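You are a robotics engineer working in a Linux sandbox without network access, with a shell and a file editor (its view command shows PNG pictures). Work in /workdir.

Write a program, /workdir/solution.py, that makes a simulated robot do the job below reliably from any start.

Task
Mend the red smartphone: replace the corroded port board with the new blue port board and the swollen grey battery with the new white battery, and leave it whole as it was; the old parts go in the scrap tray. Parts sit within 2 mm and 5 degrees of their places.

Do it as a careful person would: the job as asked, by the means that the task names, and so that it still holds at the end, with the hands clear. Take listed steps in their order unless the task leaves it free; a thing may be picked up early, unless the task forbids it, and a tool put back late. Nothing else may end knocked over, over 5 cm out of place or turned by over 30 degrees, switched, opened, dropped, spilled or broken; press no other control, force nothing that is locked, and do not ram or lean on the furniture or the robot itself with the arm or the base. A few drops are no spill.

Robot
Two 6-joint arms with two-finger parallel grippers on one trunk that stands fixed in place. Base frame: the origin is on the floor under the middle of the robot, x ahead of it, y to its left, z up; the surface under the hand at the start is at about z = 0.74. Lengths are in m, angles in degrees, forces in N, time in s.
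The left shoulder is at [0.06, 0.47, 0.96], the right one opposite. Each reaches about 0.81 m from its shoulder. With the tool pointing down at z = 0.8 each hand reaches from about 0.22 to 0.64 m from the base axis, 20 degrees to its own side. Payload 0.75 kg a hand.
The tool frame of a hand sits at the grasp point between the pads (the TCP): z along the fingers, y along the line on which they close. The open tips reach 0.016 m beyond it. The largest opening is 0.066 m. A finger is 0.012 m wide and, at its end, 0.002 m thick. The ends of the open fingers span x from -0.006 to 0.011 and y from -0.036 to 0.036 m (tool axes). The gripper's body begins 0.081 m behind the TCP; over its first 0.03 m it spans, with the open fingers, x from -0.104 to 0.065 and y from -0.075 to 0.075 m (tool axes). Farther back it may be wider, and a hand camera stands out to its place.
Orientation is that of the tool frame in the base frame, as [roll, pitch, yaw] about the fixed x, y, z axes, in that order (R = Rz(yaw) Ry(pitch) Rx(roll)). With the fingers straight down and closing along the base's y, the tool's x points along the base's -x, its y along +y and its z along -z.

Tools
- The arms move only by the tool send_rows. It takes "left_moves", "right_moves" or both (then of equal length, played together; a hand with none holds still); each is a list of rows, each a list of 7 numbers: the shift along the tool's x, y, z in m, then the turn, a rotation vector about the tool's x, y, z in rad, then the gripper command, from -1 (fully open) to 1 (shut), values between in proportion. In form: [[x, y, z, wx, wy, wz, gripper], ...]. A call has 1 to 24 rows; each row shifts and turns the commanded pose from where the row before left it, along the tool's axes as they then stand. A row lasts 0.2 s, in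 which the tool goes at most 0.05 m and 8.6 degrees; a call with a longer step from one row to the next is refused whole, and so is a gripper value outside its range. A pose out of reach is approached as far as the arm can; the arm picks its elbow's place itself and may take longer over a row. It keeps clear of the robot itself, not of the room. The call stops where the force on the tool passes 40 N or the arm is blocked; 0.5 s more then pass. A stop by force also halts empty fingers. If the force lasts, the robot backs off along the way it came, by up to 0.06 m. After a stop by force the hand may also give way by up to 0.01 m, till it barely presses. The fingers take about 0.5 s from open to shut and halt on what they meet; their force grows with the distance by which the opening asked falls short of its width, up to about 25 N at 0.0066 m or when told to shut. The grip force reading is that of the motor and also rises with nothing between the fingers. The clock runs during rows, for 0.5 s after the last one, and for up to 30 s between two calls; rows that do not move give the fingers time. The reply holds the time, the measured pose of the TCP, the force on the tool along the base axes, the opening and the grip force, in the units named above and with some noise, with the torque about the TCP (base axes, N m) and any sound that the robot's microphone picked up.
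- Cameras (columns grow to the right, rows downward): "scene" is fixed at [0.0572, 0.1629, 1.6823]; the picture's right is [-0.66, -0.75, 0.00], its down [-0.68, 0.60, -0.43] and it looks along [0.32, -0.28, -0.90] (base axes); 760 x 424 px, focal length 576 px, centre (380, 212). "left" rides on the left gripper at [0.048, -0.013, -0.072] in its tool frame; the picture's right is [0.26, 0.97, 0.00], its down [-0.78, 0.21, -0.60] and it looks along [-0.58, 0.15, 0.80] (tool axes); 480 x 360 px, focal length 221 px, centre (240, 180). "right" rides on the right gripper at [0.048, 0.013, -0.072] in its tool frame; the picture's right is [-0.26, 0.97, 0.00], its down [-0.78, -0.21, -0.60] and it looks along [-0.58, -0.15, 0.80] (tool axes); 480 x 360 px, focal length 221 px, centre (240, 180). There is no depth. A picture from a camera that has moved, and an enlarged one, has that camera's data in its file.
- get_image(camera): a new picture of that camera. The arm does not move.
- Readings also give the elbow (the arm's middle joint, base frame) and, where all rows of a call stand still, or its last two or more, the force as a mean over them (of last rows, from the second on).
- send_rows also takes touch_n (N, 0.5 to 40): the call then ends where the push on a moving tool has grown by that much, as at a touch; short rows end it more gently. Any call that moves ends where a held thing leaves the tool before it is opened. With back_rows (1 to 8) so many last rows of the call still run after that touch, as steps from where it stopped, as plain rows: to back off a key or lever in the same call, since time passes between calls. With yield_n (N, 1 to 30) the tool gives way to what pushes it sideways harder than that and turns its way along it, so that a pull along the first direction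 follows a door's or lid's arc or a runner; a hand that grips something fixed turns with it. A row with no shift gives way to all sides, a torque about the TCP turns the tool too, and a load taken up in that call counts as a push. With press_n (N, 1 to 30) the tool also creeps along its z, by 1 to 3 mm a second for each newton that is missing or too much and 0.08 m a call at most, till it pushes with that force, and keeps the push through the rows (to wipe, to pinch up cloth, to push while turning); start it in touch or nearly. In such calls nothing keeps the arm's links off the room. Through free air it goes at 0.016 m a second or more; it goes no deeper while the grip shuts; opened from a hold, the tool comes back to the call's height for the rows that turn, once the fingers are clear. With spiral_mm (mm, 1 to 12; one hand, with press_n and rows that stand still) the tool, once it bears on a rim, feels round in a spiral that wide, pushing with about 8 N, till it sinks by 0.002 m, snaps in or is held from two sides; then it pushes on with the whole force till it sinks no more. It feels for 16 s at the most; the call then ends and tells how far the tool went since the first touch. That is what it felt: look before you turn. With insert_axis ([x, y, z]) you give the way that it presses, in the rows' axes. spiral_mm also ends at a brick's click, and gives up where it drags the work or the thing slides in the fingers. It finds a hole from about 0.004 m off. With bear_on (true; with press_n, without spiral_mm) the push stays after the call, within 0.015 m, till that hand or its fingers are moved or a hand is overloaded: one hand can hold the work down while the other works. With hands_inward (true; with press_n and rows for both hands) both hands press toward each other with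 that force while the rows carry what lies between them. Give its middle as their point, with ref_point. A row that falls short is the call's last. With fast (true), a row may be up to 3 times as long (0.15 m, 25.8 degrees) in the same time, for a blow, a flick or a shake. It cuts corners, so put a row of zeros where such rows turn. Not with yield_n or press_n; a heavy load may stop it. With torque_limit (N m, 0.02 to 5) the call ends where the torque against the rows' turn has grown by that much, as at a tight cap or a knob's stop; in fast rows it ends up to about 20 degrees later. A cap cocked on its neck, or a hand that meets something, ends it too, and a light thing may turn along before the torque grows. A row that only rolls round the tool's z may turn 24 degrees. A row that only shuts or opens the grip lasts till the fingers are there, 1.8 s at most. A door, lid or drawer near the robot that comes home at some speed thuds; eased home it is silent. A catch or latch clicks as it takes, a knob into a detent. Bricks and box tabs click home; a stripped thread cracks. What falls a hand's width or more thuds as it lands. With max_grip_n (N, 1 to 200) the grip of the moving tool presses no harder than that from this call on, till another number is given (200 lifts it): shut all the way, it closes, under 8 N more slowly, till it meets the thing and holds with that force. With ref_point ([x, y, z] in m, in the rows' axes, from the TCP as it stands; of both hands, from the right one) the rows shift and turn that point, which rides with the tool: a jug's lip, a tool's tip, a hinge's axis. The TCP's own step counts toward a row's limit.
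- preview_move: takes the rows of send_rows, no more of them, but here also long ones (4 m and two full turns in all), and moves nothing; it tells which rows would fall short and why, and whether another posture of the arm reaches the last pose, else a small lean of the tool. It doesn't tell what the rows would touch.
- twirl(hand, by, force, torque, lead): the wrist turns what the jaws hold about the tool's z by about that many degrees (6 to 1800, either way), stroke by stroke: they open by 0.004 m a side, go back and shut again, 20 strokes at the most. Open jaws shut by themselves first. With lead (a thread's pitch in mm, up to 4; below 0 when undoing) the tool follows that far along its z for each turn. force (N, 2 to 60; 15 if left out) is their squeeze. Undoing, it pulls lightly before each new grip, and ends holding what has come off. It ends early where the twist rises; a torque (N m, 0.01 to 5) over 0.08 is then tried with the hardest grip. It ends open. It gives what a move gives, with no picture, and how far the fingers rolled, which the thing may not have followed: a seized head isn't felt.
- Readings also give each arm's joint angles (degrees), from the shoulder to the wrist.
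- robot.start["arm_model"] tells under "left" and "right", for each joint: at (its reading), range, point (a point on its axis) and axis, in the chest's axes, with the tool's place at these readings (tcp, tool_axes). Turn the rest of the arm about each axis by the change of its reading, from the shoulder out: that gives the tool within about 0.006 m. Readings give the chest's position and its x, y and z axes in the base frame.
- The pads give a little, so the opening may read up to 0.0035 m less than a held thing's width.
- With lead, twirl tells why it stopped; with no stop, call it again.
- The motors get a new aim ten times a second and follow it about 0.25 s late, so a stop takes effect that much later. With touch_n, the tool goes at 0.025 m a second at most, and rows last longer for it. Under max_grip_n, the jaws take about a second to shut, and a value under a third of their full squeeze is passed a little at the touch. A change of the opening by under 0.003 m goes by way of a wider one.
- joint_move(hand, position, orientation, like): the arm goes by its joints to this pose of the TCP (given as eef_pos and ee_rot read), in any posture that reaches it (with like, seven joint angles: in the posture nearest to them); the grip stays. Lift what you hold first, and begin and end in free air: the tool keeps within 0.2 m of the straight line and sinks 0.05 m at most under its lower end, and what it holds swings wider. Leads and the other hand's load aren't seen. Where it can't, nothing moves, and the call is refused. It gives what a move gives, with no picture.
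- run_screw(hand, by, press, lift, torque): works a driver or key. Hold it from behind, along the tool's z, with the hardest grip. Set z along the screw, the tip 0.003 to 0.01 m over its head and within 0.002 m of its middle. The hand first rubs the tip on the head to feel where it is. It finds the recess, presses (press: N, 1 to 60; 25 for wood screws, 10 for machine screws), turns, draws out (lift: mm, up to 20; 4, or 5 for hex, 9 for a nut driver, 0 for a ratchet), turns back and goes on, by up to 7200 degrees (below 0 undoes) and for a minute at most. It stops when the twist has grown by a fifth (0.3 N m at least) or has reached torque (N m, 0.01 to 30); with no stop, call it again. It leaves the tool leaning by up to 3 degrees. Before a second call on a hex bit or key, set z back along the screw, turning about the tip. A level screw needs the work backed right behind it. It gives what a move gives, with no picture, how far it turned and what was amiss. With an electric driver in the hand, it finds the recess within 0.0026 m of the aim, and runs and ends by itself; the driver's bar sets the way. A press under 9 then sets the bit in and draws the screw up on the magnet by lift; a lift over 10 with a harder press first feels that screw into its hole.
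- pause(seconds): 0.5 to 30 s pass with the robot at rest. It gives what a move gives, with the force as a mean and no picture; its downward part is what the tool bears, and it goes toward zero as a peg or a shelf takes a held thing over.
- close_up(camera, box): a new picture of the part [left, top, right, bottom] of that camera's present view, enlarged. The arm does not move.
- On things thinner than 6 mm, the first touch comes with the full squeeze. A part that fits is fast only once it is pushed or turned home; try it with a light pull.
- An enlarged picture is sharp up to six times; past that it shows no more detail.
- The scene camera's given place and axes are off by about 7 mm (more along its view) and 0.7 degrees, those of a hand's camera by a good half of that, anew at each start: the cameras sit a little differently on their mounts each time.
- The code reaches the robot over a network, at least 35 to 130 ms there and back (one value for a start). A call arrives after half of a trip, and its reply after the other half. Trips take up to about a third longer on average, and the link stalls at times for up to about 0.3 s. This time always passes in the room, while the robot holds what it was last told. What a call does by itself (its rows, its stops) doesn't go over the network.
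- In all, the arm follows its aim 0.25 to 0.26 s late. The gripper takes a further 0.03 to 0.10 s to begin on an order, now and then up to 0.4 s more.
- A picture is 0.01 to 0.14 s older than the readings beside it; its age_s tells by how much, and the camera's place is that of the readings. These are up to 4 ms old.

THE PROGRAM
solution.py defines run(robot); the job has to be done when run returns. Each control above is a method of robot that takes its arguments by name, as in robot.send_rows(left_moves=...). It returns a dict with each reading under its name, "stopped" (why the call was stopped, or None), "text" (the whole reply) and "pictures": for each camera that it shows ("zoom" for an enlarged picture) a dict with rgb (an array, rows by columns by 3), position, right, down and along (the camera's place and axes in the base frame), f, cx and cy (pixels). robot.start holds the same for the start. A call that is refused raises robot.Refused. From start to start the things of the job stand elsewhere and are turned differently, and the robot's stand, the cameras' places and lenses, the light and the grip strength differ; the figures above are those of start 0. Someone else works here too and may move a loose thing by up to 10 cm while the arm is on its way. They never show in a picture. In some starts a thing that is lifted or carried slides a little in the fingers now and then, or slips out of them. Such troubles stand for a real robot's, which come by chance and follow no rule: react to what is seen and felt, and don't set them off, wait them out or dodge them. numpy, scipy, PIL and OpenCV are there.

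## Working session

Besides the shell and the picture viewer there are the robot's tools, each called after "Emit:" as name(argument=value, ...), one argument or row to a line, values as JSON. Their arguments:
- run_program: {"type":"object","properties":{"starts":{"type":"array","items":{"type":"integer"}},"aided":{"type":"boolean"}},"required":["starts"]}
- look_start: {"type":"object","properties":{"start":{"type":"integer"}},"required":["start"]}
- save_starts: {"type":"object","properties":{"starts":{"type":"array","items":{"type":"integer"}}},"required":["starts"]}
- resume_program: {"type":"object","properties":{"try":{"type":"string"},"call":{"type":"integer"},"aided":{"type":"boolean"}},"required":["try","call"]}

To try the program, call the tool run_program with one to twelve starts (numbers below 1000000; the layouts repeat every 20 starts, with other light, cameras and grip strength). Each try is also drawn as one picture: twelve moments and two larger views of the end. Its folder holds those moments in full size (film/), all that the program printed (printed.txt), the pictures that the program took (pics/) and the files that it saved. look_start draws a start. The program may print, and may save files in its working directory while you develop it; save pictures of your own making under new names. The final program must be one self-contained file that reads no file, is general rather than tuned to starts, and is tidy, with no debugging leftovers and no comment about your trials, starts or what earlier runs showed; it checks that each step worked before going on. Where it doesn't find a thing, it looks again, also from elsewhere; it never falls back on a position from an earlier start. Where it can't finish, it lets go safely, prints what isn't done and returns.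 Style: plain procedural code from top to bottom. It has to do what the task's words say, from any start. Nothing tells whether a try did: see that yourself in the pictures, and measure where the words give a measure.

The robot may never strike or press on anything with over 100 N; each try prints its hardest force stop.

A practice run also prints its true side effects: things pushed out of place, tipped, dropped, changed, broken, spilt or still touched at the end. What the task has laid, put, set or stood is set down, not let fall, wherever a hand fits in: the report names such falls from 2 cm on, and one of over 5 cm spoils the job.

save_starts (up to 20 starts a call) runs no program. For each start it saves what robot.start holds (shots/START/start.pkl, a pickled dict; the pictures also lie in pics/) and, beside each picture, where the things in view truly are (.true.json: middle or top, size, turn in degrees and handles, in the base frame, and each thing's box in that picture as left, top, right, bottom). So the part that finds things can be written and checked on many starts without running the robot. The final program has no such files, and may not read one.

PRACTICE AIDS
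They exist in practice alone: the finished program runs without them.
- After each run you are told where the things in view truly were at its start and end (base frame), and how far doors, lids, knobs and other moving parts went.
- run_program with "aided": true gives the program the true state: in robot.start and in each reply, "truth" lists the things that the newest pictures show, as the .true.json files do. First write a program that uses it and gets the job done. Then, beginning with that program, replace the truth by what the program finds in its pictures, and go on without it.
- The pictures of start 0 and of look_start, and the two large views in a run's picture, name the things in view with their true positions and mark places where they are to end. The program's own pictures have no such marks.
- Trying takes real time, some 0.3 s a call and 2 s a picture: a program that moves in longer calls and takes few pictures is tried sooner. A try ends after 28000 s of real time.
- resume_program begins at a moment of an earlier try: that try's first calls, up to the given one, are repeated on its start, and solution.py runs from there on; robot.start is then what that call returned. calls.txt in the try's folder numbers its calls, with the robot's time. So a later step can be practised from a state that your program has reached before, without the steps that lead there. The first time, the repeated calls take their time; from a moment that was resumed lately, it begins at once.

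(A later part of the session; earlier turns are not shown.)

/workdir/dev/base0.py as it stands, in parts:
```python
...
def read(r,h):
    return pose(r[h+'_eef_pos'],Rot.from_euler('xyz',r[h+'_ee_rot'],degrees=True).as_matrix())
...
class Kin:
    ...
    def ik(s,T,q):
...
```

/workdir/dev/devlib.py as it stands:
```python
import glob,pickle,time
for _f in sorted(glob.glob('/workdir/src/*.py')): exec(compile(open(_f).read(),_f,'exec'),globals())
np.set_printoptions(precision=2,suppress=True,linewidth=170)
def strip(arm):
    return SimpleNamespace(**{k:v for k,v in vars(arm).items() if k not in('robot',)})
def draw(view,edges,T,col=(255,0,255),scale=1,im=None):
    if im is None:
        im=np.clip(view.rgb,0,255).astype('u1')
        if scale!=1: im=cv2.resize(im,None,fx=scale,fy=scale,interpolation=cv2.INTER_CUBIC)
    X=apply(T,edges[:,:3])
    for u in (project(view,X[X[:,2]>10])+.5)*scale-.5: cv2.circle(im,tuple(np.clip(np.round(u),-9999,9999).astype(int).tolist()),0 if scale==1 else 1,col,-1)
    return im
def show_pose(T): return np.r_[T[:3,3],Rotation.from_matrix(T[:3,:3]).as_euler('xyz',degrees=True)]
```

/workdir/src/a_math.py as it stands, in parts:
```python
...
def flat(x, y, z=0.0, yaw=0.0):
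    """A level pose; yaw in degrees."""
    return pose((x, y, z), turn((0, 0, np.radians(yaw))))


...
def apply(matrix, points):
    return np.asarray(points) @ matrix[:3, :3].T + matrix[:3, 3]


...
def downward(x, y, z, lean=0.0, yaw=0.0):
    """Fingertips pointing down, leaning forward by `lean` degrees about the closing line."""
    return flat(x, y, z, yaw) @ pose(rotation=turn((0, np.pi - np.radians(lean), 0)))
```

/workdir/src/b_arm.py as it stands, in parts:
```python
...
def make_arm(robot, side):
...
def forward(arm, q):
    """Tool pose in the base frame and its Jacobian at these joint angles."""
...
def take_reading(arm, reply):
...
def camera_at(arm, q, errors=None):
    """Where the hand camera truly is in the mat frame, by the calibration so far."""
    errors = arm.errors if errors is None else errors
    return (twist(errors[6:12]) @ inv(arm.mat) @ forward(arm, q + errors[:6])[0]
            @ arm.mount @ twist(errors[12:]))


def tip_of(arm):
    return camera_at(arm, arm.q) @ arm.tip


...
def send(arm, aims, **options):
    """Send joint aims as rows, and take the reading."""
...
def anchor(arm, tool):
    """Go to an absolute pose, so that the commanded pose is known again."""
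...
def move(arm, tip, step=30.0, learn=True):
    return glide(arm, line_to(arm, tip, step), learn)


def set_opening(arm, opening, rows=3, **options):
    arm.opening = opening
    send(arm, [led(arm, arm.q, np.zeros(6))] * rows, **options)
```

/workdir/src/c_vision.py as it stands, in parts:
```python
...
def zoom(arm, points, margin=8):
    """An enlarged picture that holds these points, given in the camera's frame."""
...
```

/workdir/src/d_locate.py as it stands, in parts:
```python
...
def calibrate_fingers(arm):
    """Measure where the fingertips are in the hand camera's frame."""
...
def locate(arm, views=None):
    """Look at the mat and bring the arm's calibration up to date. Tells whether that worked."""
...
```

View /workdir/pics/a.png

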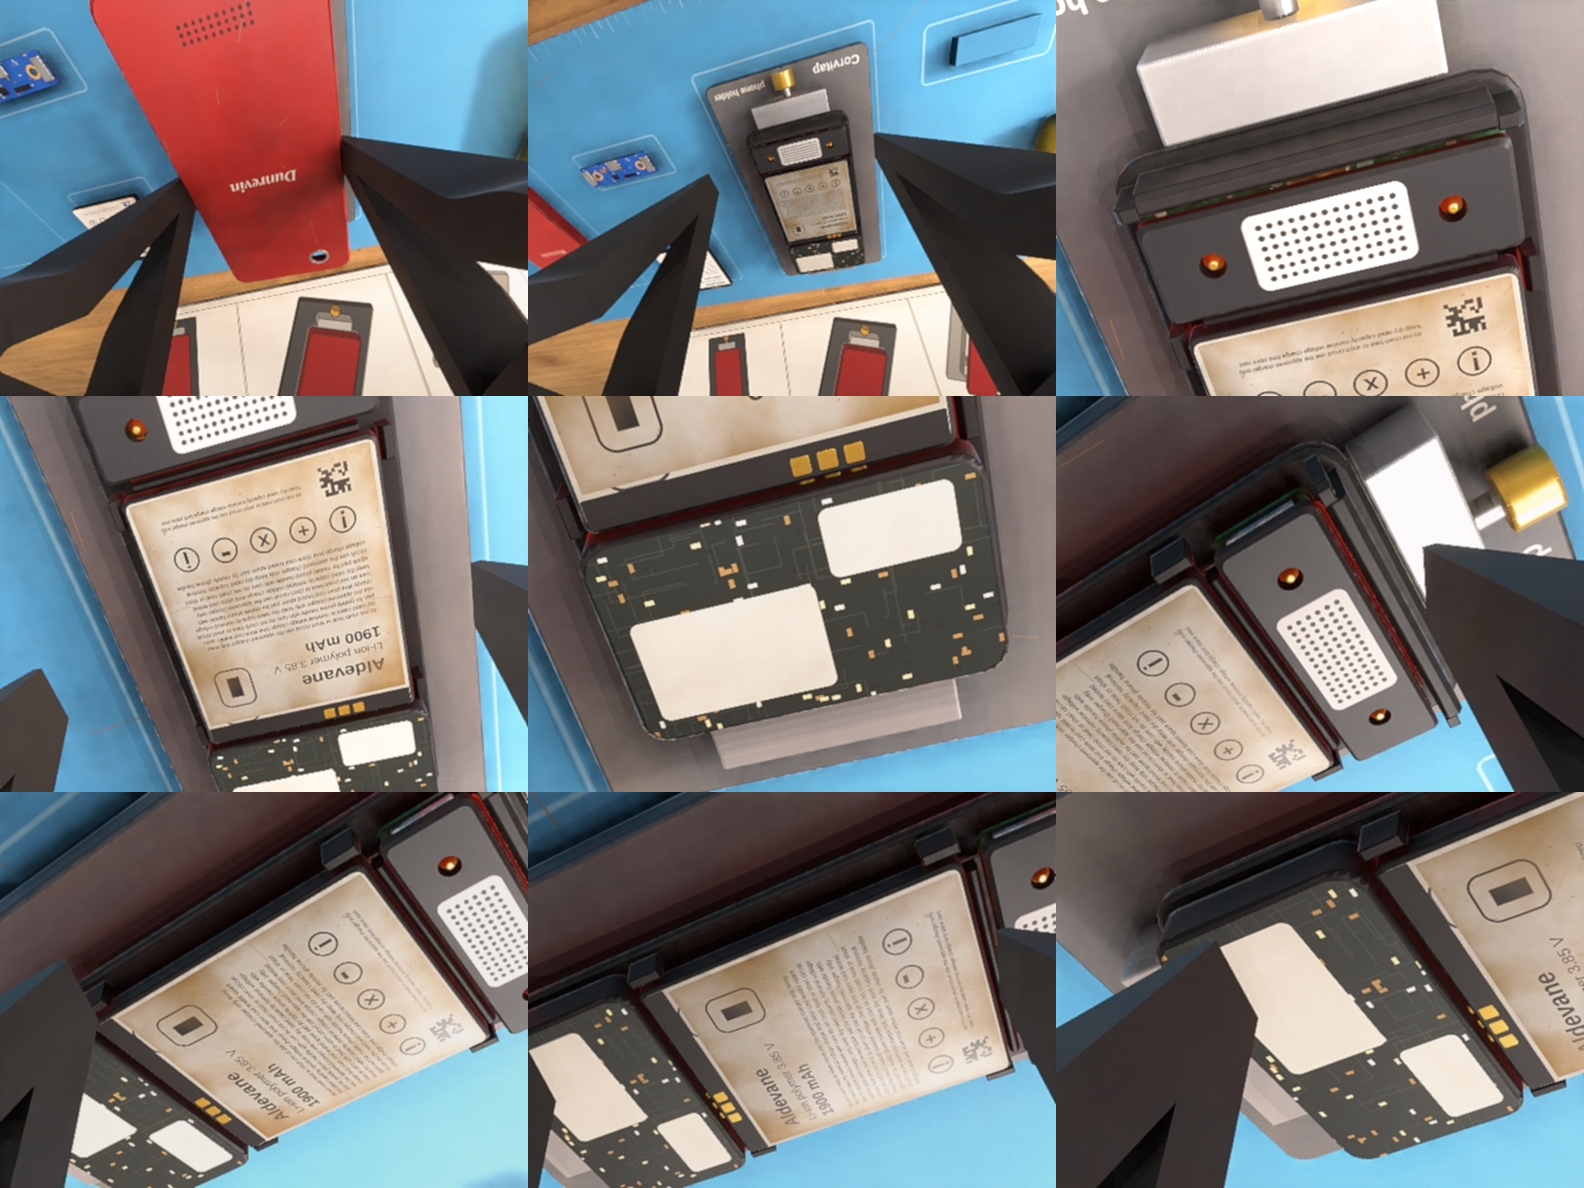

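```bash
cd /workdir; cat >> dev/devlib.py <<'EOF'
LAG=[]
_glide=glide
def glide(arm,path,learn=True,*a,**k):
    q0=arm.q.copy();r=_glide(arm,path,learn,*a,**k)
    LAG.append(dict(side=arm.side,q0=q0,path=np.array(path),q=arm.q.copy(),aim=arm.aim.copy(),learn=learn,held=arm.held is not None))
    return r
class Spy:
    def __init__(s,robot): s._r=robot;s.start=robot.start;s.Refused=robot.Refused;s.truth={};s.n=0;s.pics=0;s.note(robot.start)
    def note(s,r):
        for t in r.get('truth') or []:
            if 'centre' in t: s.truth[t['name']]=t
    def __getattr__(s,n):
        f=getattr(s._r,n)
        def g(**k):
            r=f(**k);s.note(r);s.n+=1;s.pics+=n in('get_image','close_up');return r
        return g
    def where(s,name):
        t=[v for k,v in s.truth.items() if name in k][0];c=np.array(s.truth['clamped phone']['centre'])*1000;c[2]=748
        return (np.array(t['centre'])*1000-c).round().tolist(),t['yaw']+90,t['tilt']
def extra(a): return [l for l in a.reply.split('\n') if not l.startswith(('left','right','clock','chest'))]
EOF
cat > solution.py <<'EOF'
import sys; sys.path.insert(0,'/workdir/dev')
from devlib import *
def run(robot):
    robot=Spy(robot)
    c=robot.truth['clamped phone']['centre']
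    L,R=make_arm(robot,'left'),make_arm(robot,'right')
    log=[]
    for a in (L,R):
        a.mat=flat(c[0]*1000,c[1]*1000,MAT_LEVEL)
        a.lead[:,1]-=np.radians(0.7);a.lead[:,2]-=np.radians(0.25)
        anchor(a,downward(300,a.sign*250,1000))
    def loc(tag=''):
        t0=tip_of(a);ok=locate(a)
        if tag or not ok: print(tag,ok,a.found.good,round(a.found.share,2),'jump',gap(tip_of(a),t0)[:3],'tip',show_pose(tip_of(a)))
    def shots(tag,pts):
        loc();T=camera_at(a,a.q)
        log.append((tag,strip(a),T,[a.lens]+[zoom(a,apply(inv(T),np.array(p,float))) for p in pts]))
    def step(tip,st=30,learn=True,tol=None):
        move(a,tip,st,learn)
        for i in range(6 if tol else 0):
            if np.abs(gap(tip_of(a),tip)[:3]).max()<tol: break
            move(a,tip,st,learn)
        if tol or extra(a): print('  err',i if tol else '',gap(tip_of(a),tip)[:3],extra(a))
    def pull(z):
        J=forward(a,a.q)[1];base=a.aim.copy()
        for F in range(4,40,3):
            send(a,[base+J[2]/1000*F/np.array([43,265,227,10,37,10])]*2)
            if tip_of(a)[2,3]>z:break
        print('pull',F,tip_of(a)[:3,3],a.width,extra(a))
    def corners(x,y,z,hx,hy): return [(x+i*hx,y+j*hy,z) for i in(-1,1) for j in(-1,1)]
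    parts=[corners(-48,0,25,14,30),corners(-6,0,25,35,30),corners(45,0,25,18,30)]
    a=R
    step(downward(-70,-80,200));loc()
    step(downward(-70,-200,60));loc()
    print(calibrate_fingers(a),show_pose(a.mount@a.tip))
    step(downward(0,0,60));loc()
    step(downward(0,0,38),tol=1);loc()
    step(downward(0,0,25),3)
    set_opening(a,0,4);pull(33)
    step(downward(0,0,60),10)
    step(downward(0,-235,60));loc()
    step(downward(0,-235,12),10);loc()
    step(downward(0,-235,2),3,False)
    set_opening(a,66)
    step(downward(0,-235,70),10)
    step(downward(-60,-125,35));shots('newboard',[corners(-55,-125,8,10,28)])
    step(downward(-30,-125,45));shots('newboard',[corners(-55,-125,8,10,28)])
    step(downward(-75,-125,30,10));shots('newboard',[corners(-55,-125,8,10,28)])
    step(downward(-55,-140,40,10,60));shots('newboard',[corners(-55,-125,8,10,28)])
    step(downward(55,-125,40));shots('newbat',[corners(55,-125,10,32,26)])
    step(downward(25,-125,40,10));shots('newbat',[corners(55,-125,10,32,26)])
    step(downward(55,-135,40,10,60));shots('newbat',[corners(55,-125,10,32,26)])
    step(downward(-40,-200,200))
    a=L
    step(downward(-70,80,200));loc()
    step(downward(-70,180,60));loc()
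    print(calibrate_fingers(a),show_pose(a.mount@a.tip))
    step(downward(-6,0,70));loc()
    for k,t in robot.truth.items(): print(k,t['size'],np.array(t['foot_top_z'])*1000-748,robot.where(k))
    for name,x,z,dest in [('swollen',-6,25.3,(35,235,6)),('speaker',-48,29,(-70,110,8)),('corroded',-48,24.8,(10,195,14))]:
        set_opening(a,60)
        step(downward(x,0,50));loc()
        step(downward(x,0,35),tol=1);shots('over '+name,parts[:2])
        step(downward(x,0,z),3,tol=0.8);loc(name)
        set_opening(a,0,4);shots('grip '+name,parts[:2]);print(a.width,robot.where(name))
        pull(z+4);loc(name);print(robot.where(name))
        step(downward(x,0,50),10);shots('held '+name,[corners(x,0,50,30 if x>-10 else 10,28)]);print(robot.where(name))
        step(downward(dest[0],dest[1],50));loc()
        step(downward(*dest[:2],dest[2]+8),tol=1);loc()
        step(downward(*dest),3,False);loc(name);print(robot.where(name))
        set_opening(a,64)
        step(downward(dest[0],dest[1],50),10);shots('laid '+name,[corners(*dest,30 if x>-10 else 10,28)]);print(robot.where(name))
    for t in [downward(-70,20,70),downward(-55,0,45),downward(-20,0,55),downward(20,0,60),downward(-45,15,50,10,-70),downward(0,30,55,10,-80),downward(-45,35,50,25,-85)]:
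        step(t);shots('empty',parts)
    pickle.dump(log,open('log.pkl','wb'));pickle.dump(LAG,open('lag.pkl','wb'))
EOF
```

```text
(no output)
```

Emit:
run_program(
  starts=[2],
  aided=true,
)

```text
start 2: the program crashed; ended at 80 s after 82 calls; force stops 1, the hardest at 40 N; side effects: mend cover is still touched; picture: runs/009_start2/film.png
truly, at the start (base frame, m): new blue port board middle [0.308, -0.125, 0.756], turned -90.0 degrees; new white battery middle [0.418, -0.125, 0.757], turned -90.0 degrees; red back cover middle [0.363, 0.0, 0.776], turned -90.0 degrees; scrap tray top [0.398, 0.215, 0.752], turned -90.0 degrees; clamped phone middle [0.363, 0.0, 0.764], turned -90.0 degrees; blue work board middle [0.363, 0.0, 0.747], turned -90.0 degrees; scrap tray middle [0.398, 0.215, 0.757], turned -90.0 degrees; repair leaflet middle [0.632, -0.021, 0.873], turned -85.0 degrees
truly, at the end (base frame, m): new blue port board middle [0.308, -0.125, 0.756], turned -90.0 degrees; new white battery middle [0.418, -0.125, 0.757], turned -90.0 degrees; red back cover middle [0.364, 0.001, 0.776], turned -90.0 degrees; scrap tray top [0.398, 0.215, 0.752], turned -90.0 degrees; clamped phone middle [0.364, 0.001, 0.764], turned -90.0 degrees; blue work board middle [0.363, 0.0, 0.747], turned -90.0 degrees; scrap tray middle [0.398, 0.215, 0.757], turned -90.0 degrees; repair leaflet middle [0.632, -0.021, 0.873], turned -85.0 degrees
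True [ 2.09 -0.35 14.08  0.49 -0.16 -0.  ]
  err 3 [ 0.91 -0.37 -0.16] []
pull 4 [ 0.75 -2.85 35.13] 0.0 []
True [ 6.49  1.81 18.29 -0.58 -0.31 -0.54]
new blue port board [0.052, 0.016, 0.003] [ 7. 10.] ([-56.0, -126.0, 8.0], 0.0, 0)
new white battery [0.05, 0.061, 0.005] [ 7. 12.] ([54.0, -126.0, 9.0], 0.0, 0)
red back cover [0.06, 0.124, 0.01] [23. 33.] ([0.0, 0.0, 28.0], 0.0, 0)
clamped phone [0.09, 0.176, 0.031] [ 0. 31.] ([0.0, 0.0, 16.0], 0.0, 0)
blue work board [0.64, 0.27, 0.015] [-8.  7.] ([-1.0, -1.0, -1.0], 0.0, 0)
scrap tray [0.13, 0.11, 0.018] [ 0. 18.] ([34.0, 214.0, 9.0], 0.0, 0)
repair leaflet [0.42, 0.193, 0.265] [ -8. 257.] ([268.0, -22.0, 125.0], 5.0, 0)
  err 4 [ 0.33 -0.4  -0.65] []
  err 5 [1.71 0.23 6.98] []
swollen True 64 0.46 jump [-0.93 -0.35 -0.23] tip [  -5.22   -0.12   32.06 -179.8     0.23 -179.89]
stopped: stopped in row 2 (left hand): the force on the tool passed its limit at 40 N (the readings are from after the stop); the commanded pose is now the measured one
Traceback (most recent call last):
  File "solution.py", line 65, in run
    set_opening(a,0,4);shots('grip '+name,parts[:2]);print(a.width,robot.where(name))
                                                                   ~~~~~~~~~~~^^^^^^
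  File "/workdir/dev/devlib.py", line 31, in where
    t=[v for k,v in s.truth.items() if name in k][0];c=np.array(s.truth['clamped phone']['centre'])*1000;c[2]=748
      ~~~~~~~~~~~~~~~~~~~~~~~~~~~~~~~~~~~~~~~~~~~^^^
IndexError: list index out of range
```

```bash
cd /workdir; cat > solution.py <<'EOF'
import sys; sys.path.insert(0,'/workdir/dev')
from devlib import *
def run(robot):
    arms=[make_arm(robot,'left'),make_arm(robot,'right')]
    rng=np.random.default_rng(int(abs(robot.start['left_eef_pos'][0])*1e4))
    log=[]
    def both(aims,tag):
        class Cap:
            def send_rows(s,**k): s.k=k; return last[0]
        mv={}
        for a,A in zip(arms,aims):
            r0=a.robot;a.robot=Cap();q=a.q
            send(a,A);mv.update(a.robot.k);a.robot=r0;a.q=q
        n=max(map(len,mv.values()))
        for k in mv: mv[k]+=[[0,0,0,0,0,0,-1]]*(n-len(mv[k]))
        r=last[0]=robot.send_rows(**mv)
        for a,A in zip(arms,aims):
            q0=a.q;take_reading(a,r);log.append(dict(side=a.side,tag=tag,q0=q0,q=a.q,aims=np.array(A),t=r['clock']))
    last=[robot.start]
    for x,y,lean in [(300,250,0),(400,130,0),(440,80,10),(470,100,22),(320,90,0)]:
        for a in arms: anchor(a,downward(x,a.sign*y,860,lean))
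        q0=[a.aim.copy() for a in arms]
        for i in range(40):
            aims=[]
            kind=i%4
            for a,qq in zip(arms,q0):
                d=np.radians(rng.choice([0.15,0.3,0.6,1.2],6))*np.where(rng.random(6)<0.5+np.degrees(qq-a.q)*0.3,1,-1)
                w=np.sign(d);mid=np.radians([0,-.6,-.2,0,0,0]);half=BAND_HALF
                n=[1,1,3,3][kind]
                A=[a.q+d*k/n+mid+w*half for k in range(0 if n>1 else 1,n+1)]
                aims.append(A+[A[-1]]*[0,2,0,2][kind])
            both(aims,(x,y,lean,kind))
    pickle.dump(([strip(a) for a in arms],log),open('log.pkl','wb'))
EOF
cat > dev/an4.py <<'EOF'
import sys; sys.path.insert(0,'dev')
from devlib import *
ALL=[]
for run in sys.argv[1:]:
    arms,log=pickle.load(open(f'runs/{run}/log.pkl','rb'))
    for side in('left','right'):
        print(run,side)
        for P in sorted({l['tag'][:3] for l in log}):
            S=[l for l in log if l['side']==side and l['tag'][:3]==P]
            dq=np.degrees([l['q']-l['q0'] for l in S]);lag=np.degrees([l['aims'][-1]-l['q'] for l in S]);o=''
            for j in range(6):
                u=lag[dq[:,j]>.1,j];d=lag[dq[:,j]<-.1,j]
                o+=f' |{(u.mean()+d.mean())/2:5.2f} {(u.mean()-d.mean())/2:4.2f}'
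                for l,a,b in zip(S,dq[:,j],lag[:,j]):
                    if abs(a)>.1: ALL.append((j,l['tag'][3],abs(a),(b-(u.mean() if a>0 else d.mean()))*np.sign(a),np.sign(a)))
            print(f'{str(P):15s}',o)
A=np.array(ALL)
for j in range(6):
    B=A[A[:,0]==j]
    print(j,'kind',[f'{B[B[:,1]==k,3].mean():.2f}~{B[B[:,1]==k,3].std():.2f}' for k in range(4)],'way',[f'{B[B[:,4]==k,3].std():.2f}' for k in (-1,1)],'size',[f'{B[(B[:,2]>lo)&(B[:,2]<hi),3].mean():.2f}~{B[(B[:,2]>lo)&(B[:,2]<hi),3].std():.2f}' for lo,hi in((.1,.25),(.25,.5),(.5,.9),(.9,3))])
EOF
```

```text
(no output)
```

Emit:
run_program(
  starts=[1,4,6],
)

```text
start 1: the program ran to its end; ended at 269 s after 210 calls; force stops 0; side effects: none; picture: runs/010_start1/film.png
truly, at the start (base frame, m): new blue port board middle [0.358, -0.125, 0.756], turned -90.0 degrees; new white battery middle [0.468, -0.125, 0.757], turned -90.0 degrees; red back cover middle [0.413, 0.0, 0.776], turned -90.0 degrees; scrap tray top [0.448, 0.215, 0.752], turned -90.0 degrees; scrap tray middle [0.448, 0.215, 0.757], turned -90.0 degrees; clamped phone middle [0.413, 0.0, 0.764], turned -90.0 degrees; blue work board middle [0.413, 0.0, 0.747], turned -90.0 degrees; repair leaflet middle [0.719, 0.017, 0.873], turned -96.0 degrees
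truly, at the end (base frame, m): new blue port board middle [0.358, -0.125, 0.756], turned -90.0 degrees; new white battery middle [0.468, -0.125, 0.757], turned -90.0 degrees; red back cover middle [0.413, 0.0, 0.776], turned -90.0 degrees; scrap tray top [0.448, 0.215, 0.752], turned -90.0 degrees; clamped phone middle [0.413, 0.0, 0.764], turned -90.0 degrees; blue work board middle [0.413, 0.0, 0.747], turned -90.0 degrees; scrap tray middle [0.448, 0.215, 0.757], turned -90.0 degrees; repair leaflet middle [0.719, 0.017, 0.873], turned -96.0 degrees

start 4: the program ran to its end; ended at 281 s after 210 calls; force stops 0; side effects: none; picture: runs/010_start4/film.png
truly, at the start (base frame, m): new blue port board middle [0.308, -0.175, 0.756], turned -90.0 degrees; new white battery middle [0.418, -0.175, 0.757], turned -90.0 degrees; red back cover middle [0.363, -0.05, 0.776], turned -90.0 degrees; scrap tray top [0.398, 0.165, 0.752], turned -90.0 degrees; scrap tray middle [0.398, 0.165, 0.757], turned -90.0 degrees; clamped phone middle [0.363, -0.05, 0.764], turned -90.0 degrees; blue work board middle [0.363, -0.05, 0.747], turned -90.0 degrees; repair leaflet middle [0.661, -0.038, 0.873], turned -90.0 degrees
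truly, at the end (base frame, m): new blue port board middle [0.308, -0.175, 0.756], turned -90.0 degrees; new white battery middle [0.418, -0.175, 0.757], turned -90.0 degrees; red back cover middle [0.363, -0.05, 0.776], turned -90.0 degrees; scrap tray top [0.398, 0.165, 0.752], turned -90.0 degrees; clamped phone middle [0.363, -0.05, 0.764], turned -90.0 degrees; blue work board middle [0.363, -0.05, 0.747], turned -90.0 degrees; scrap tray middle [0.398, 0.165, 0.757], turned -90.0 degrees; repair leaflet middle [0.661, -0.038, 0.873], turned -90.0 degrees

start 6: the program ran to its end; ended at 283 s after 210 calls; force stops 0; side effects: none; picture: runs/010_start6/film.png
truly, at the start (base frame, m): new blue port board middle [0.308, -0.225, 0.756], turned -90.0 degrees; new white battery middle [0.418, -0.225, 0.757], turned -90.0 degrees; red back cover middle [0.363, -0.1, 0.776], turned -90.0 degrees; scrap tray top [0.398, 0.115, 0.752], turned -90.0 degrees; clamped phone middle [0.363, -0.1, 0.764], turned -90.0 degrees; scrap tray middle [0.398, 0.115, 0.757], turned -90.0 degrees; blue work board middle [0.363, -0.1, 0.747], turned -90.0 degrees; repair leaflet middle [0.644, -0.183, 0.873], turned -94.0 degrees
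truly, at the end (base frame, m): new blue port board middle [0.308, -0.225, 0.756], turned -90.0 degrees; new white battery middle [0.418, -0.225, 0.757], turned -90.0 degrees; red back cover middle [0.363, -0.1, 0.776], turned -90.0 degrees; scrap tray top [0.398, 0.115, 0.752], turned -90.0 degrees; clamped phone middle [0.363, -0.1, 0.764], turned -90.0 degrees; blue work board middle [0.363, -0.1, 0.747], turned -90.0 degrees; scrap tray middle [0.398, 0.115, 0.757], turned -90.0 degrees; repair leaflet middle [0.644, -0.183, 0.873], turned -94.0 degrees
```

```bash
cd /workdir; python3 dev/an4.py 010_start1 010_start4 010_start6 2>&1 | grep -v Warn
```

```text
010_start1 left
(300, 250, 0)    |-0.04 0.29 |-0.70 0.55 |-0.46 0.39 | 0.02 0.11 |-0.06 0.05 |-0.07 0.19
(320, 90, 0)     |-0.01 0.35 |-1.03 0.67 |-0.57 0.40 |-0.02 0.15 |-0.05 0.01 | 0.05 0.22
(400, 130, 0)    |-0.02 0.33 |-1.13 0.75 |-0.58 0.35 | 0.02 0.09 | 0.04 0.06 |-0.09 0.29
(440, 80, 10)    |-0.00 0.32 |-1.46 0.55 |-0.48 0.30 |-0.00 0.11 |-0.02 0.06 |-0.02 0.25
(470, 100, 22)   | 0.04 0.30 |-1.39 0.63 |-0.45 0.44 |-0.16 0.09 |-0.06 0.02 | 0.06 0.22
010_start1 right
(300, 250, 0)    | 0.00 0.35 |-0.81 0.54 |-0.30 0.45 | 0.03 0.13 |-0.05 0.10 |-0.04 0.23
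(320, 90, 0)     |-0.02 0.30 |-1.18 0.73 |-0.41 0.38 | 0.01 0.12 |-0.10 0.07 |-0.08 0.21
(400, 130, 0)    |-0.01 0.28 |-1.20 0.79 |-0.35 0.49 | 0.03 0.11 |-0.12 0.01 |-0.04 0.22
(440, 80, 10)    | 0.02 0.29 |-1.32 0.70 |-0.62 0.19 |-0.10 0.11 |-0.01 0.05 | 0.10 0.25
(470, 100, 22)   | 0.04 0.27 |-1.14 0.75 |-0.49 0.36 |-0.16 0.14 |-0.07 0.05 | 0.01 0.18
010_start4 left
(300, 250, 0)    | 0.01 0.27 |-0.71 0.54 |-0.41 0.35 |-0.00 0.05 |-0.05 0.07 | 0.01 0.18
(320, 90, 0)     |-0.02 0.28 |-1.08 0.69 |-0.41 0.28 | 0.01 0.12 |-0.04 0.04 |-0.06 0.23
(400, 130, 0)    |-0.06 0.22 |-1.10 0.67 |-0.63 0.23 | 0.01 0.08 | 0.02 0.07 |-0.03 0.28
(440, 80, 10)    |-0.04 0.26 |-1.31 0.54 |-0.53 0.30 |-0.07 0.08 |-0.06 0.08 | 0.05 0.26
(470, 100, 22)   | 0.03 0.25 |-1.29 0.65 |-0.51 0.18 |-0.19 0.03 |-0.15 0.01 | 0.09 0.21
010_start4 right
(300, 250, 0)    | 0.01 0.30 |-0.73 0.55 |-0.32 0.32 | 0.03 0.08 |-0.13 0.05 |-0.01 0.24
(320, 90, 0)     | 0.00 0.29 |-1.02 0.69 |-0.54 0.28 | 0.04 0.07 | 0.03 0.08 | 0.03 0.23
(400, 130, 0)    | 0.01 0.23 |-1.07 0.61 |-0.42 0.29 | 0.02 0.09 |-0.07 0.06 |-0.00 0.24
(440, 80, 10)    | 0.01 0.27 |-1.22 0.85 |-0.43 0.19 |-0.05 0.10 |-0.16 0.05 | 0.03 0.23
(470, 100, 22)   |-0.01 0.26 |-1.25 0.56 |-0.60 0.31 |-0.12 0.06 |-0.06 0.10 |-0.05 0.19
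010_start6 left
(300, 250, 0)    | 0.02 0.28 |-0.77 0.51 |-0.33 0.38 | 0.02 0.09 |-0.07 0.07 | 0.05 0.20
(320, 90, 0)     |-0.05 0.28 |-1.14 0.70 |-0.33 0.33 | 0.05 0.13 |-0.11 0.06 |-0.07 0.23
(400, 130, 0)    | 0.02 0.26 |-1.25 0.71 |-0.43 0.33 | 0.01 0.09 |-0.05 0.09 | 0.02 0.19
(440, 80, 10)    | 0.01 0.28 |-1.40 0.72 |-0.47 0.28 |-0.05 0.09 |-0.05 0.07 |-0.00 0.26
(470, 100, 22)   |-0.01 0.28 |-1.15 0.73 |-0.60 0.36 |-0.09 0.08 | 0.04 0.09 |-0.09 0.21
010_start6 right
(300, 250, 0)    | 0.01 0.27 |-0.77 0.48 |-0.42 0.31 |-0.07 0.09 | 0.02 0.05 | 0.03 0.30
(320, 90, 0)     |-0.01 0.26 |-1.23 0.69 |-0.38 0.33 |-0.04 0.11 |-0.05 0.09 |-0.06 0.29
(400, 130, 0)    |-0.01 0.28 |-1.12 0.72 |-0.56 0.30 | 0.01 0.11 | 0.02 0.01 |-0.02 0.36
(440, 80, 10)    |-0.04 0.26 |-1.27 0.67 |-0.51 0.29 |-0.01 0.13 |-0.06 0.06 |-0.05 0.27
(470, 100, 22)   | 0.02 0.25 |-1.35 0.54 |-0.49 0.31 |-0.19 0.09 |-0.05 0.03 | 0.05 0.24
0 kind ['-0.00~0.10', '-0.03~0.11', '0.02~0.09', '0.01~0.08'] way ['0.10', '0.10'] size ['0.03~0.08', '0.01~0.10', '-0.03~0.09', '-0.01~0.11']
1 kind ['0.02~0.24', '-0.03~0.25', '0.01~0.15', '-0.00~0.15'] way ['0.18', '0.25'] size ['-0.18~0.33', '0.08~0.16', '0.02~0.13', '0.02~0.14']
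2 kind ['0.02~0.22', '-0.02~0.26', '0.02~0.21', '-0.02~0.20'] way ['0.20', '0.25'] size ['-0.07~0.28', '0.02~0.19', '0.07~0.20', '-0.03~0.19']
3 kind ['0.02~0.14', '-0.02~0.14', '0.00~0.15', '-0.01~0.12'] way ['0.14', '0.14'] size ['0.02~0.12', '-0.01~0.14', '-0.05~0.15', '0.04~0.13']
4 kind ['0.01~0.20', '-0.00~0.20', '0.01~0.19', '-0.01~0.20'] way ['0.20', '0.19'] size ['0.02~0.19', '-0.02~0.16', '-0.00~0.23', '0.01~0.20']
5 kind ['0.01~0.20', '0.00~0.19', '-0.01~0.18', '-0.01~0.18'] way ['0.18', '0.19'] size ['0.06~0.16', '-0.01~0.16', '-0.04~0.22', '0.01~0.18']
```

```bash
cd /workdir; cat > dev/an5.py <<'EOF'
import sys; sys.path.insert(0,'dev')
from devlib import *
R=[];C=[];AI=[];G=[];DQ=[];LG=[];KI=[];QQ=[];ID=[]
for k,run in enumerate(sys.argv[1:]):
    arms,log=pickle.load(open(f'runs/{run}/log.pkl','rb'))
    for a in arms:
        for P in sorted({l['tag'][:3] for l in log}):
            S=[l for l in log if l['side']==a.side and l['tag'][:3]==P]
            dq=np.degrees([l['q']-l['q0'] for l in S]);lag=np.degrees([l['aims'][-1]-l['q'] for l in S])
            r=np.full(lag.shape,np.nan)
            for j in range(6):
                for m in (dq[:,j]>.1,dq[:,j]<-.1): r[m,j]=lag[m,j]-np.median(lag[m,j])
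            R.append(r);AI.append(np.degrees([l['aims'][-1] for l in S]));DQ.append(dq);LG.append(lag);QQ.append(np.degrees([l['q'] for l in S]));ID+=[(k,a.side=='left',P[0])]*len(S)
R=np.vstack(R);AI=np.vstack(AI);QQ=np.vstack(QQ);ID=np.array(ID)
print(np.ma.corrcoef(np.ma.masked_invalid(R),rowvar=False).data)
for j in range(6):
    m=~np.isnan(R[:,j]);print(j,np.histogram(R[m,j],np.arange(-.55,.56,.1))[0])
    per=1/np.linspace(0.3,14,3000)
    for nm,X in(('aim',AI),('q',QQ)):
        pw=np.zeros(len(per))
        for g in np.unique(ID[:,:2],axis=0):
            mm=m&(ID[:,:2]==g).all(1)
            pw+=np.abs(np.exp(2j*np.pi*X[mm,j][None]/per[:,None])@R[mm,j])**2/(R[mm,j]**2).sum()/6
        print('    ',nm,round(per[pw.argmax()],4),round(pw.max(),1))
EOF
python3 dev/an5.py 010_start1 010_start4 010_start6 2>&1 | grep -v Warn
```

```text
[[ 1.   -0.01 -0.02 -0.47  0.02  0.43]
 [-0.01  1.   -0.38  0.06  0.29  0.01]
 [-0.02 -0.38  1.   -0.04 -0.58  0.07]
 [-0.47  0.06 -0.04  1.    0.03 -0.48]
 [ 0.02  0.29 -0.58  0.03  1.   -0.04]
 [ 0.43  0.01  0.07 -0.48 -0.04  1.  ]]
0 [  0   1   9  50 207 458 222  51   8   1   0]
     aim 0.1146 3.6
     q 0.1138 2.5
1 [  0   2   6  56 135 207 115  57  16  14   3]
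     aim 0.082 3.2
     q 0.338 2.6
2 [ 21  25  44 100 139 214 145 105  51  23   7]
     aim 0.2041 3.1
     q 0.0717 2.6
3 [  2  12  37 118 200 331 226 114  25   7   0]
     aim 0.0895 2.3
     q 0.0743 2.4
4 [ 21  34  52 104 181 272 190 113  60  20   9]
     aim 0.0822 2.6
     q 0.8529 3.2
5 [  2  27  45 114 195 302 178 114  74  30   8]
     aim 0.079 2.5
     q 0.0757 2.8
```

```bash
cd /workdir; cat >> dev/an5.py <<'EOF'
m=~np.isnan(R).any(1)
a=arms[0];a2=arms[1]
Cc=np.array([forward(a if i[1] else a2,np.radians(q))[1]@np.radians(r) for q,r,i in zip(QQ[m],R[m],ID[m])]);Cc[:,3:]*=57.3
print(m.sum(),Cc.std(0),np.percentile(np.linalg.norm(Cc[:,:3],axis=1),[10,50,90,99]),np.percentile(np.linalg.norm(Cc[:,3:],axis=1),[10,50,90,99]))
import base0 as b
st,log=pickle.load(open('runs/005_start9/log.pkl','rb'))
h='right';K=b.Kin(st,h);q=K.q0;P=None
for tag,C,r in log[120:146]:
    qc=K.ik(C[h],q);qm=K.ik(b.read(r,h),qc);q=qc;T=b.read(r,h);T[:3,3]*=1000
    if P is not None: print(tag,np.degrees(qm-qp).round(2),(gap(T,P)*[1,1,1,57.3,57.3,57.3]).round(1),r['right_ft_force'])
    P=T;qp=qm
EOF
python3 dev/an5.py 010_start1 010_start4 010_start6 2>&1 | grep -v Warn | tail -26
```

```text
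288 [0.84 0.86 1.72 0.21 0.21 0.15] [0.56 1.09 2.51 6.96] [0.12 0.26 0.47 0.99]
j2 [-0.01  0.01 -0.06  0.02  0.19 -0.03] [-0.2 -0.3  0.2 -0.1  0.1 -0. ] [-3.3, -3.1, -3.1]
j2 [-0.   -0.06 -0.02  0.02 -0.43 -0.01] [ 1.   1.3  0.7  0.4 -0.3  0.1] [0.6, 0.9, -1.5]
j4 [-0.01  0.01 -0.03  0.    0.02 -0.01] [0.1 0.  0.1 0.  0.  0. ] [2.7, 2.9, -0.5]
j4 [ 0.01 -0.01  0.01 -0.03  0.35  0.02] [-0.8 -1.  -0.1 -0.3  0.2 -0. ] [-1.4, -0.3, -1.8]
j4 [ 0.02  0.   -0.02 -0.07  0.1   0.04] [-0.1 -0.2  0.1 -0.1 -0.  -0. ] [-1.8, -2.9, -2.6]
j4 [-0.03 -0.03  0.03  0.07 -0.08 -0.05] [0.1 0.1 0.1 0.1 0.  0. ] [3.2, 2.3, -1.0]
j4 [ 0.01  0.01 -0.03  0.    0.03  0.  ] [0.  0.1 0.1 0.  0.  0. ] [2.4, 2.7, -0.9]
j4 [ 0. -0. -0.  0.  0. -0.] [0. 0. 0. 0. 0. 0.] [1.8, 2.1, -0.7]
j4 [-0.01  0.01 -0.03  0.    0.02 -0.01] [0.1 0.  0.1 0.  0.  0. ] [1.9, 2.7, -0.8]
j4 [ 0.   -0.01 -0.01  0.    0.02 -0.  ] [0.  0.  0.1 0.  0.  0. ] [1.5, 2.3, -0.5]
j4 [ 0. -0. -0.  0.  0. -0.] [0. 0. 0. 0. 0. 0.] [2.2, 2.0, -0.5]
j4 [-0.01 -0.03  0.01  0.    0.02 -0.01] [ 0.  -0.1  0.2  0.   0.   0. ] [2.0, 2.1, -1.0]
j4 [ 0. -0. -0.  0.  0. -0.] [0. 0. 0. 0. 0. 0.] [1.8, 2.1, -1.7]
j4 [-0.01 -0.   -0.   -0.02 -0.13 -0.  ] [ 0.4  0.3  0.1  0.1 -0.1  0. ] [4.5, 5.7, -0.7]
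j4 [-0.01 -0.05  0.1   0.01  0.09 -0.01] [-0.5 -0.6 -0.1 -0.1  0.1 -0. ] [2.9, 2.3, -1.5]
j4 [ 0.   -0.01 -0.01  0.    0.02 -0.  ] [0.  0.  0.1 0.  0.  0. ] [1.6, 3.3, -1.0]
j4 [-0.01 -0.02  0.02  0.    0.   -0.01] [ 0.  -0.1  0.1  0.   0.   0. ] [3.1, 3.0, -2.2]
j4 [ 0.04  0.04 -0.07 -0.07  0.11  0.06] [-0.1  0.   0.  -0.1 -0.  -0. ] [2.3, 1.0, -1.3]
j4 [-0.01  0.01 -0.03  0.    0.02 -0.01] [0.1 0.  0.1 0.  0.  0. ] [1.8, 3.0, -1.2]
j4 [ 0.   -0.03  0.05 -0.   -0.02  0.  ] [-0.1 -0.1  0.   0.   0.   0. ] [2.9, 2.7, -1.0]
j4 [-0.01 -0.08  0.11  0.02  0.11 -0.02] [-0.5 -0.7  0.1 -0.1  0.1 -0. ] [2.8, 3.5, -1.9]
j4 [-0.01 -0.02  0.02  0.    0.   -0.01] [ 0.  -0.1  0.1  0.   0.   0. ] [2.9, 3.2, -0.7]
j4 [ 0.   -0.03  0.05 -0.   -0.02  0.  ] [-0.1 -0.1  0.   0.   0.   0. ] [1.2, 2.3, -1.1]
j4 [ 0.   -0.01 -0.01  0.    0.02 -0.  ] [0.  0.  0.1 0.  0.  0. ] [2.1, 1.1, -1.2]
j4 [-0.  0.  0. -0. -0.  0.] [0. 0. 0. 0. 0. 0.] [1.8, 2.4, -1.6]
```

```bash
cd /workdir; cat > dev/an6.py <<'EOF'
import sys; sys.path.insert(0,'dev')
from devlib import *
rows=[]
for k,run in enumerate(sys.argv[1:]):
    arms,log=pickle.load(open(f'runs/{run}/log.pkl','rb'))
    for a in arms:
        for P in sorted({l['tag'][:3] for l in log}):
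            S=[l for l in log if l['side']==a.side and l['tag'][:3]==P]
            dq=np.degrees([l['q']-l['q0'] for l in S]);lag=np.degrees([l['aims'][-1]-l['q'] for l in S])
            r=np.full(lag.shape,np.nan)
            for j in range(6):
                for m in (dq[:,j]>.1,dq[:,j]<-.1): r[m,j]=lag[m,j]-np.median(lag[m,j])
            for i in range(1,len(S)):
                l=S[i]
                if np.isnan(r[i]).any():continue
                J=forward(a,l['q'])[1];kind=l['tag'][3]
                prev=S[i-1]['aims'][-1] if kind<2 else l['aims'][2]
                rows.append((kind,J@np.radians(r[i]),J@(l['aims'][-1]-prev)))
for kinds in((0,1),(2,3)):
    Rr=np.array([r[1] for r in rows if r[0] in kinds]);D=np.array([r[2] for r in rows if r[0] in kinds])
    n=np.linalg.norm(D[:,:3],axis=1);u=D[:,:3]/n[:,None]
    al=(Rr[:,:3]*u).sum(1);pe=np.linalg.norm(Rr[:,:3]-al[:,None]*u,axis=1)
    for lo,hi in((0,1.5),(1.5,3),(3,6),(6,12),(12,50)):
        m=(n>lo)&(n<=hi)
        if m.sum()>3: print(kinds,lo,hi,m.sum(),'along',al[m].mean().round(2),al[m].std().round(2),'perp',np.median(pe[m]).round(2),'xy',np.median(np.linalg.norm(Rr[m,:2],axis=1)).round(2),'z',np.median(np.abs(Rr[m,2])).round(2))
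EOF
python3 dev/an6.py 010_start1 010_start4 010_start6 2>&1 | grep -v Warn | tail -26
```

```text
(0, 1) 3 6 5 along 1.09 1.43 perp 1.14 xy 1.36 z 1.08
(0, 1) 6 12 40 along 0.13 1.51 perp 0.9 xy 0.72 z 0.65
(0, 1) 12 50 74 along 0.59 1.58 perp 0.94 xy 0.96 z 0.63
(2, 3) 0 1.5 9 along -0.31 1.07 perp 0.6 xy 0.59 z 0.6
(2, 3) 1.5 3 37 along 0.27 0.9 perp 0.58 xy 0.59 z 0.45
(2, 3) 3 6 93 along 0.36 0.98 perp 0.72 xy 0.75 z 0.57
(2, 3) 6 12 14 along 1.04 1.1 perp 0.72 xy 0.73 z 0.76
```

```bash
cd /workdir; cat > solution.py <<'EOF'
import sys; sys.path.insert(0,'/workdir/dev')
from devlib import *
def run(robot):
    a=make_arm(robot,'right')
    anchor(a,downward(420,-100,860,10))
    mid=np.radians([0,-1.25,-.48,-.05,-.05,0]);e=np.eye(6);r=np.radians
    q0=a.q.copy()
    for amp in (1.5,1,.6,.3,0):
        send(a,[q0+mid+r(amp)*BAND_HALF*100,q0+mid-r(amp)*BAND_HALF*100])
    def P(): return a.read[:3,3].copy()
    for j,stp,lead in((4,.04,0.05),(3,.04,.1),(0,.02,.25)):
      for wig in (0,1):
        q0=a.q.copy();out=[];J=forward(a,q0)[1][:3,j];J/=np.linalg.norm(J)
        for k in range(22):
            p=P();A=q0+mid+e[j]*r(lead+stp*k)
            send(a,[A+e[1]*r(0.3)*wig*(-1)**k]*2)
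            out.append((P()-p)@J)
        print(j,wig,' '.join(f'{v:.1f}' for v in out))
    q0=a.q.copy();d=r([.3,.4,-.4,.4,.5,.5]);w=np.sign(d)
    for n in (2,10):
        out=[]
        for k in range(8):
            send(a,[q0-d+mid-w*BAND_HALF]*3)
            send(a,[q0-d+d*i/n+mid+w*BAND_HALF for i in range(n+1)]+[q0+mid+w*BAND_HALF])
            out.append(np.r_[P(),np.degrees(a.q)])
        print(n,np.array(out)-np.mean(out,0))
EOF
```

```text
(no output)
```

Emit:
run_program(
  starts=[1],
)

```text
start 1: the program ran to its end; ended at 188 s after 170 calls; force stops 0; side effects: none; picture: runs/011_start1/film.png
truly, at the start (base frame, m): new blue port board middle [0.358, -0.125, 0.756], turned -90.0 degrees; new white battery middle [0.468, -0.125, 0.757], turned -90.0 degrees; red back cover middle [0.413, 0.0, 0.776], turned -90.0 degrees; scrap tray top [0.448, 0.215, 0.752], turned -90.0 degrees; scrap tray middle [0.448, 0.215, 0.757], turned -90.0 degrees; clamped phone middle [0.413, 0.0, 0.764], turned -90.0 degrees; blue work board middle [0.413, 0.0, 0.747], turned -90.0 degrees; repair leaflet middle [0.719, 0.017, 0.873], turned -96.0 degrees
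truly, at the end (base frame, m): new blue port board middle [0.358, -0.125, 0.756], turned -90.0 degrees; new white battery middle [0.468, -0.125, 0.757], turned -90.0 degrees; red back cover middle [0.413, 0.0, 0.776], turned -90.0 degrees; scrap tray top [0.448, 0.215, 0.752], turned -90.0 degrees; clamped phone middle [0.413, 0.0, 0.764], turned -90.0 degrees; blue work board middle [0.413, 0.0, 0.747], turned -90.0 degrees; scrap tray middle [0.448, 0.215, 0.757], turned -90.0 degrees; repair leaflet middle [0.719, 0.017, 0.873], turned -96.0 degrees
4 0 0.5 -0.1 -0.0 0.0 -0.0 0.0 -0.0 -0.2 0.1 0.1 0.1 0.1 0.1 0.0 0.0 0.1 2.2 -0.1 -0.1 -0.0 0.0 -0.1
4 1 -1.1 1.1 -0.6 0.1 0.5 -0.1 1.1 0.2 0.1 -0.5 -0.1 1.0 -0.1 0.9 -0.6 0.5 -0.9 1.5 -0.1 0.4 -0.4 0.1
3 0 -0.2 0.0 0.1 0.0 0.1 0.1 0.0 0.1 0.0 1.3 0.0 0.0 -0.0 0.0 -0.0 1.4 0.0 0.0 -0.1 -0.0 0.0 0.0
3 1 0.0 0.7 -0.2 -0.3 0.5 0.7 -0.1 -0.3 -0.2 0.5 0.0 0.7 0.1 -0.4 -0.2 1.1 0.6 -0.5 0.0 0.0 -0.0 -0.4
0 0 0.2 0.1 0.1 0.1 -0.1 0.1 0.1 0.1 0.1 0.4 0.1 0.1 0.1 0.4 0.2 0.1 0.4 0.1 0.1 0.0 0.4 0.3
0 1 0.1 0.0 0.5 0.1 0.3 -0.5 0.3 0.4 0.6 0.2 -0.2 0.3 0.0 0.0 -0.3 -0.4 0.4 0.8 0.0 0.1 0.5 0.6
2 [[-0.29 -0.68 -0.11 -0.07 -0.03  0.07  0.13  0.1  -0.  ]
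 [-0.99 -0.38  0.09  0.13 -0.16  0.28 -0.22 -0.08  0.27]
 [ 0.61 -0.18  0.99 -0.08 -0.08 -0.06  0.05  0.05 -0.19]
 [ 0.31 -0.28 -0.01 -0.01  0.05 -0.08 -0.1   0.1  -0.04]
 [-0.19  0.52  0.29 -0.02  0.05 -0.17  0.22  0.15 -0.21]
 [-0.09  0.42 -0.01  0.14  0.02 -0.01 -0.29 -0.04  0.2 ]
 [ 0.11  0.52 -0.81  0.01  0.19 -0.18  0.05  0.06  0.02]
 [ 0.51  0.02 -0.41 -0.1  -0.04  0.16  0.16 -0.35 -0.04]]
10 [[-0.77  1.28 -2.03  0.27  0.42 -0.31 -0.3   0.2   0.27]
 [ 0.33  0.48 -0.62  0.13  0.16 -0.14 -0.35  0.    0.34]
 [-0.47  0.78 -0.12  0.07  0.08 -0.12  0.08  0.08 -0.02]
 [ 0.53  0.48  0.97  0.04 -0.17  0.12 -0.16 -0.3   0.26]
 [ 0.12 -0.42 -0.42  0.01  0.07 -0.03 -0.15  0.09  0.04]
 [ 0.12 -0.52  0.38 -0.11 -0.04 -0.03  0.19  0.13 -0.35]
 [-0.17 -0.82  0.48 -0.15 -0.2   0.24  0.3  -0.1  -0.14]
 [ 0.33 -1.22  1.38 -0.26 -0.32  0.27  0.39 -0.11 -0.39]]
```

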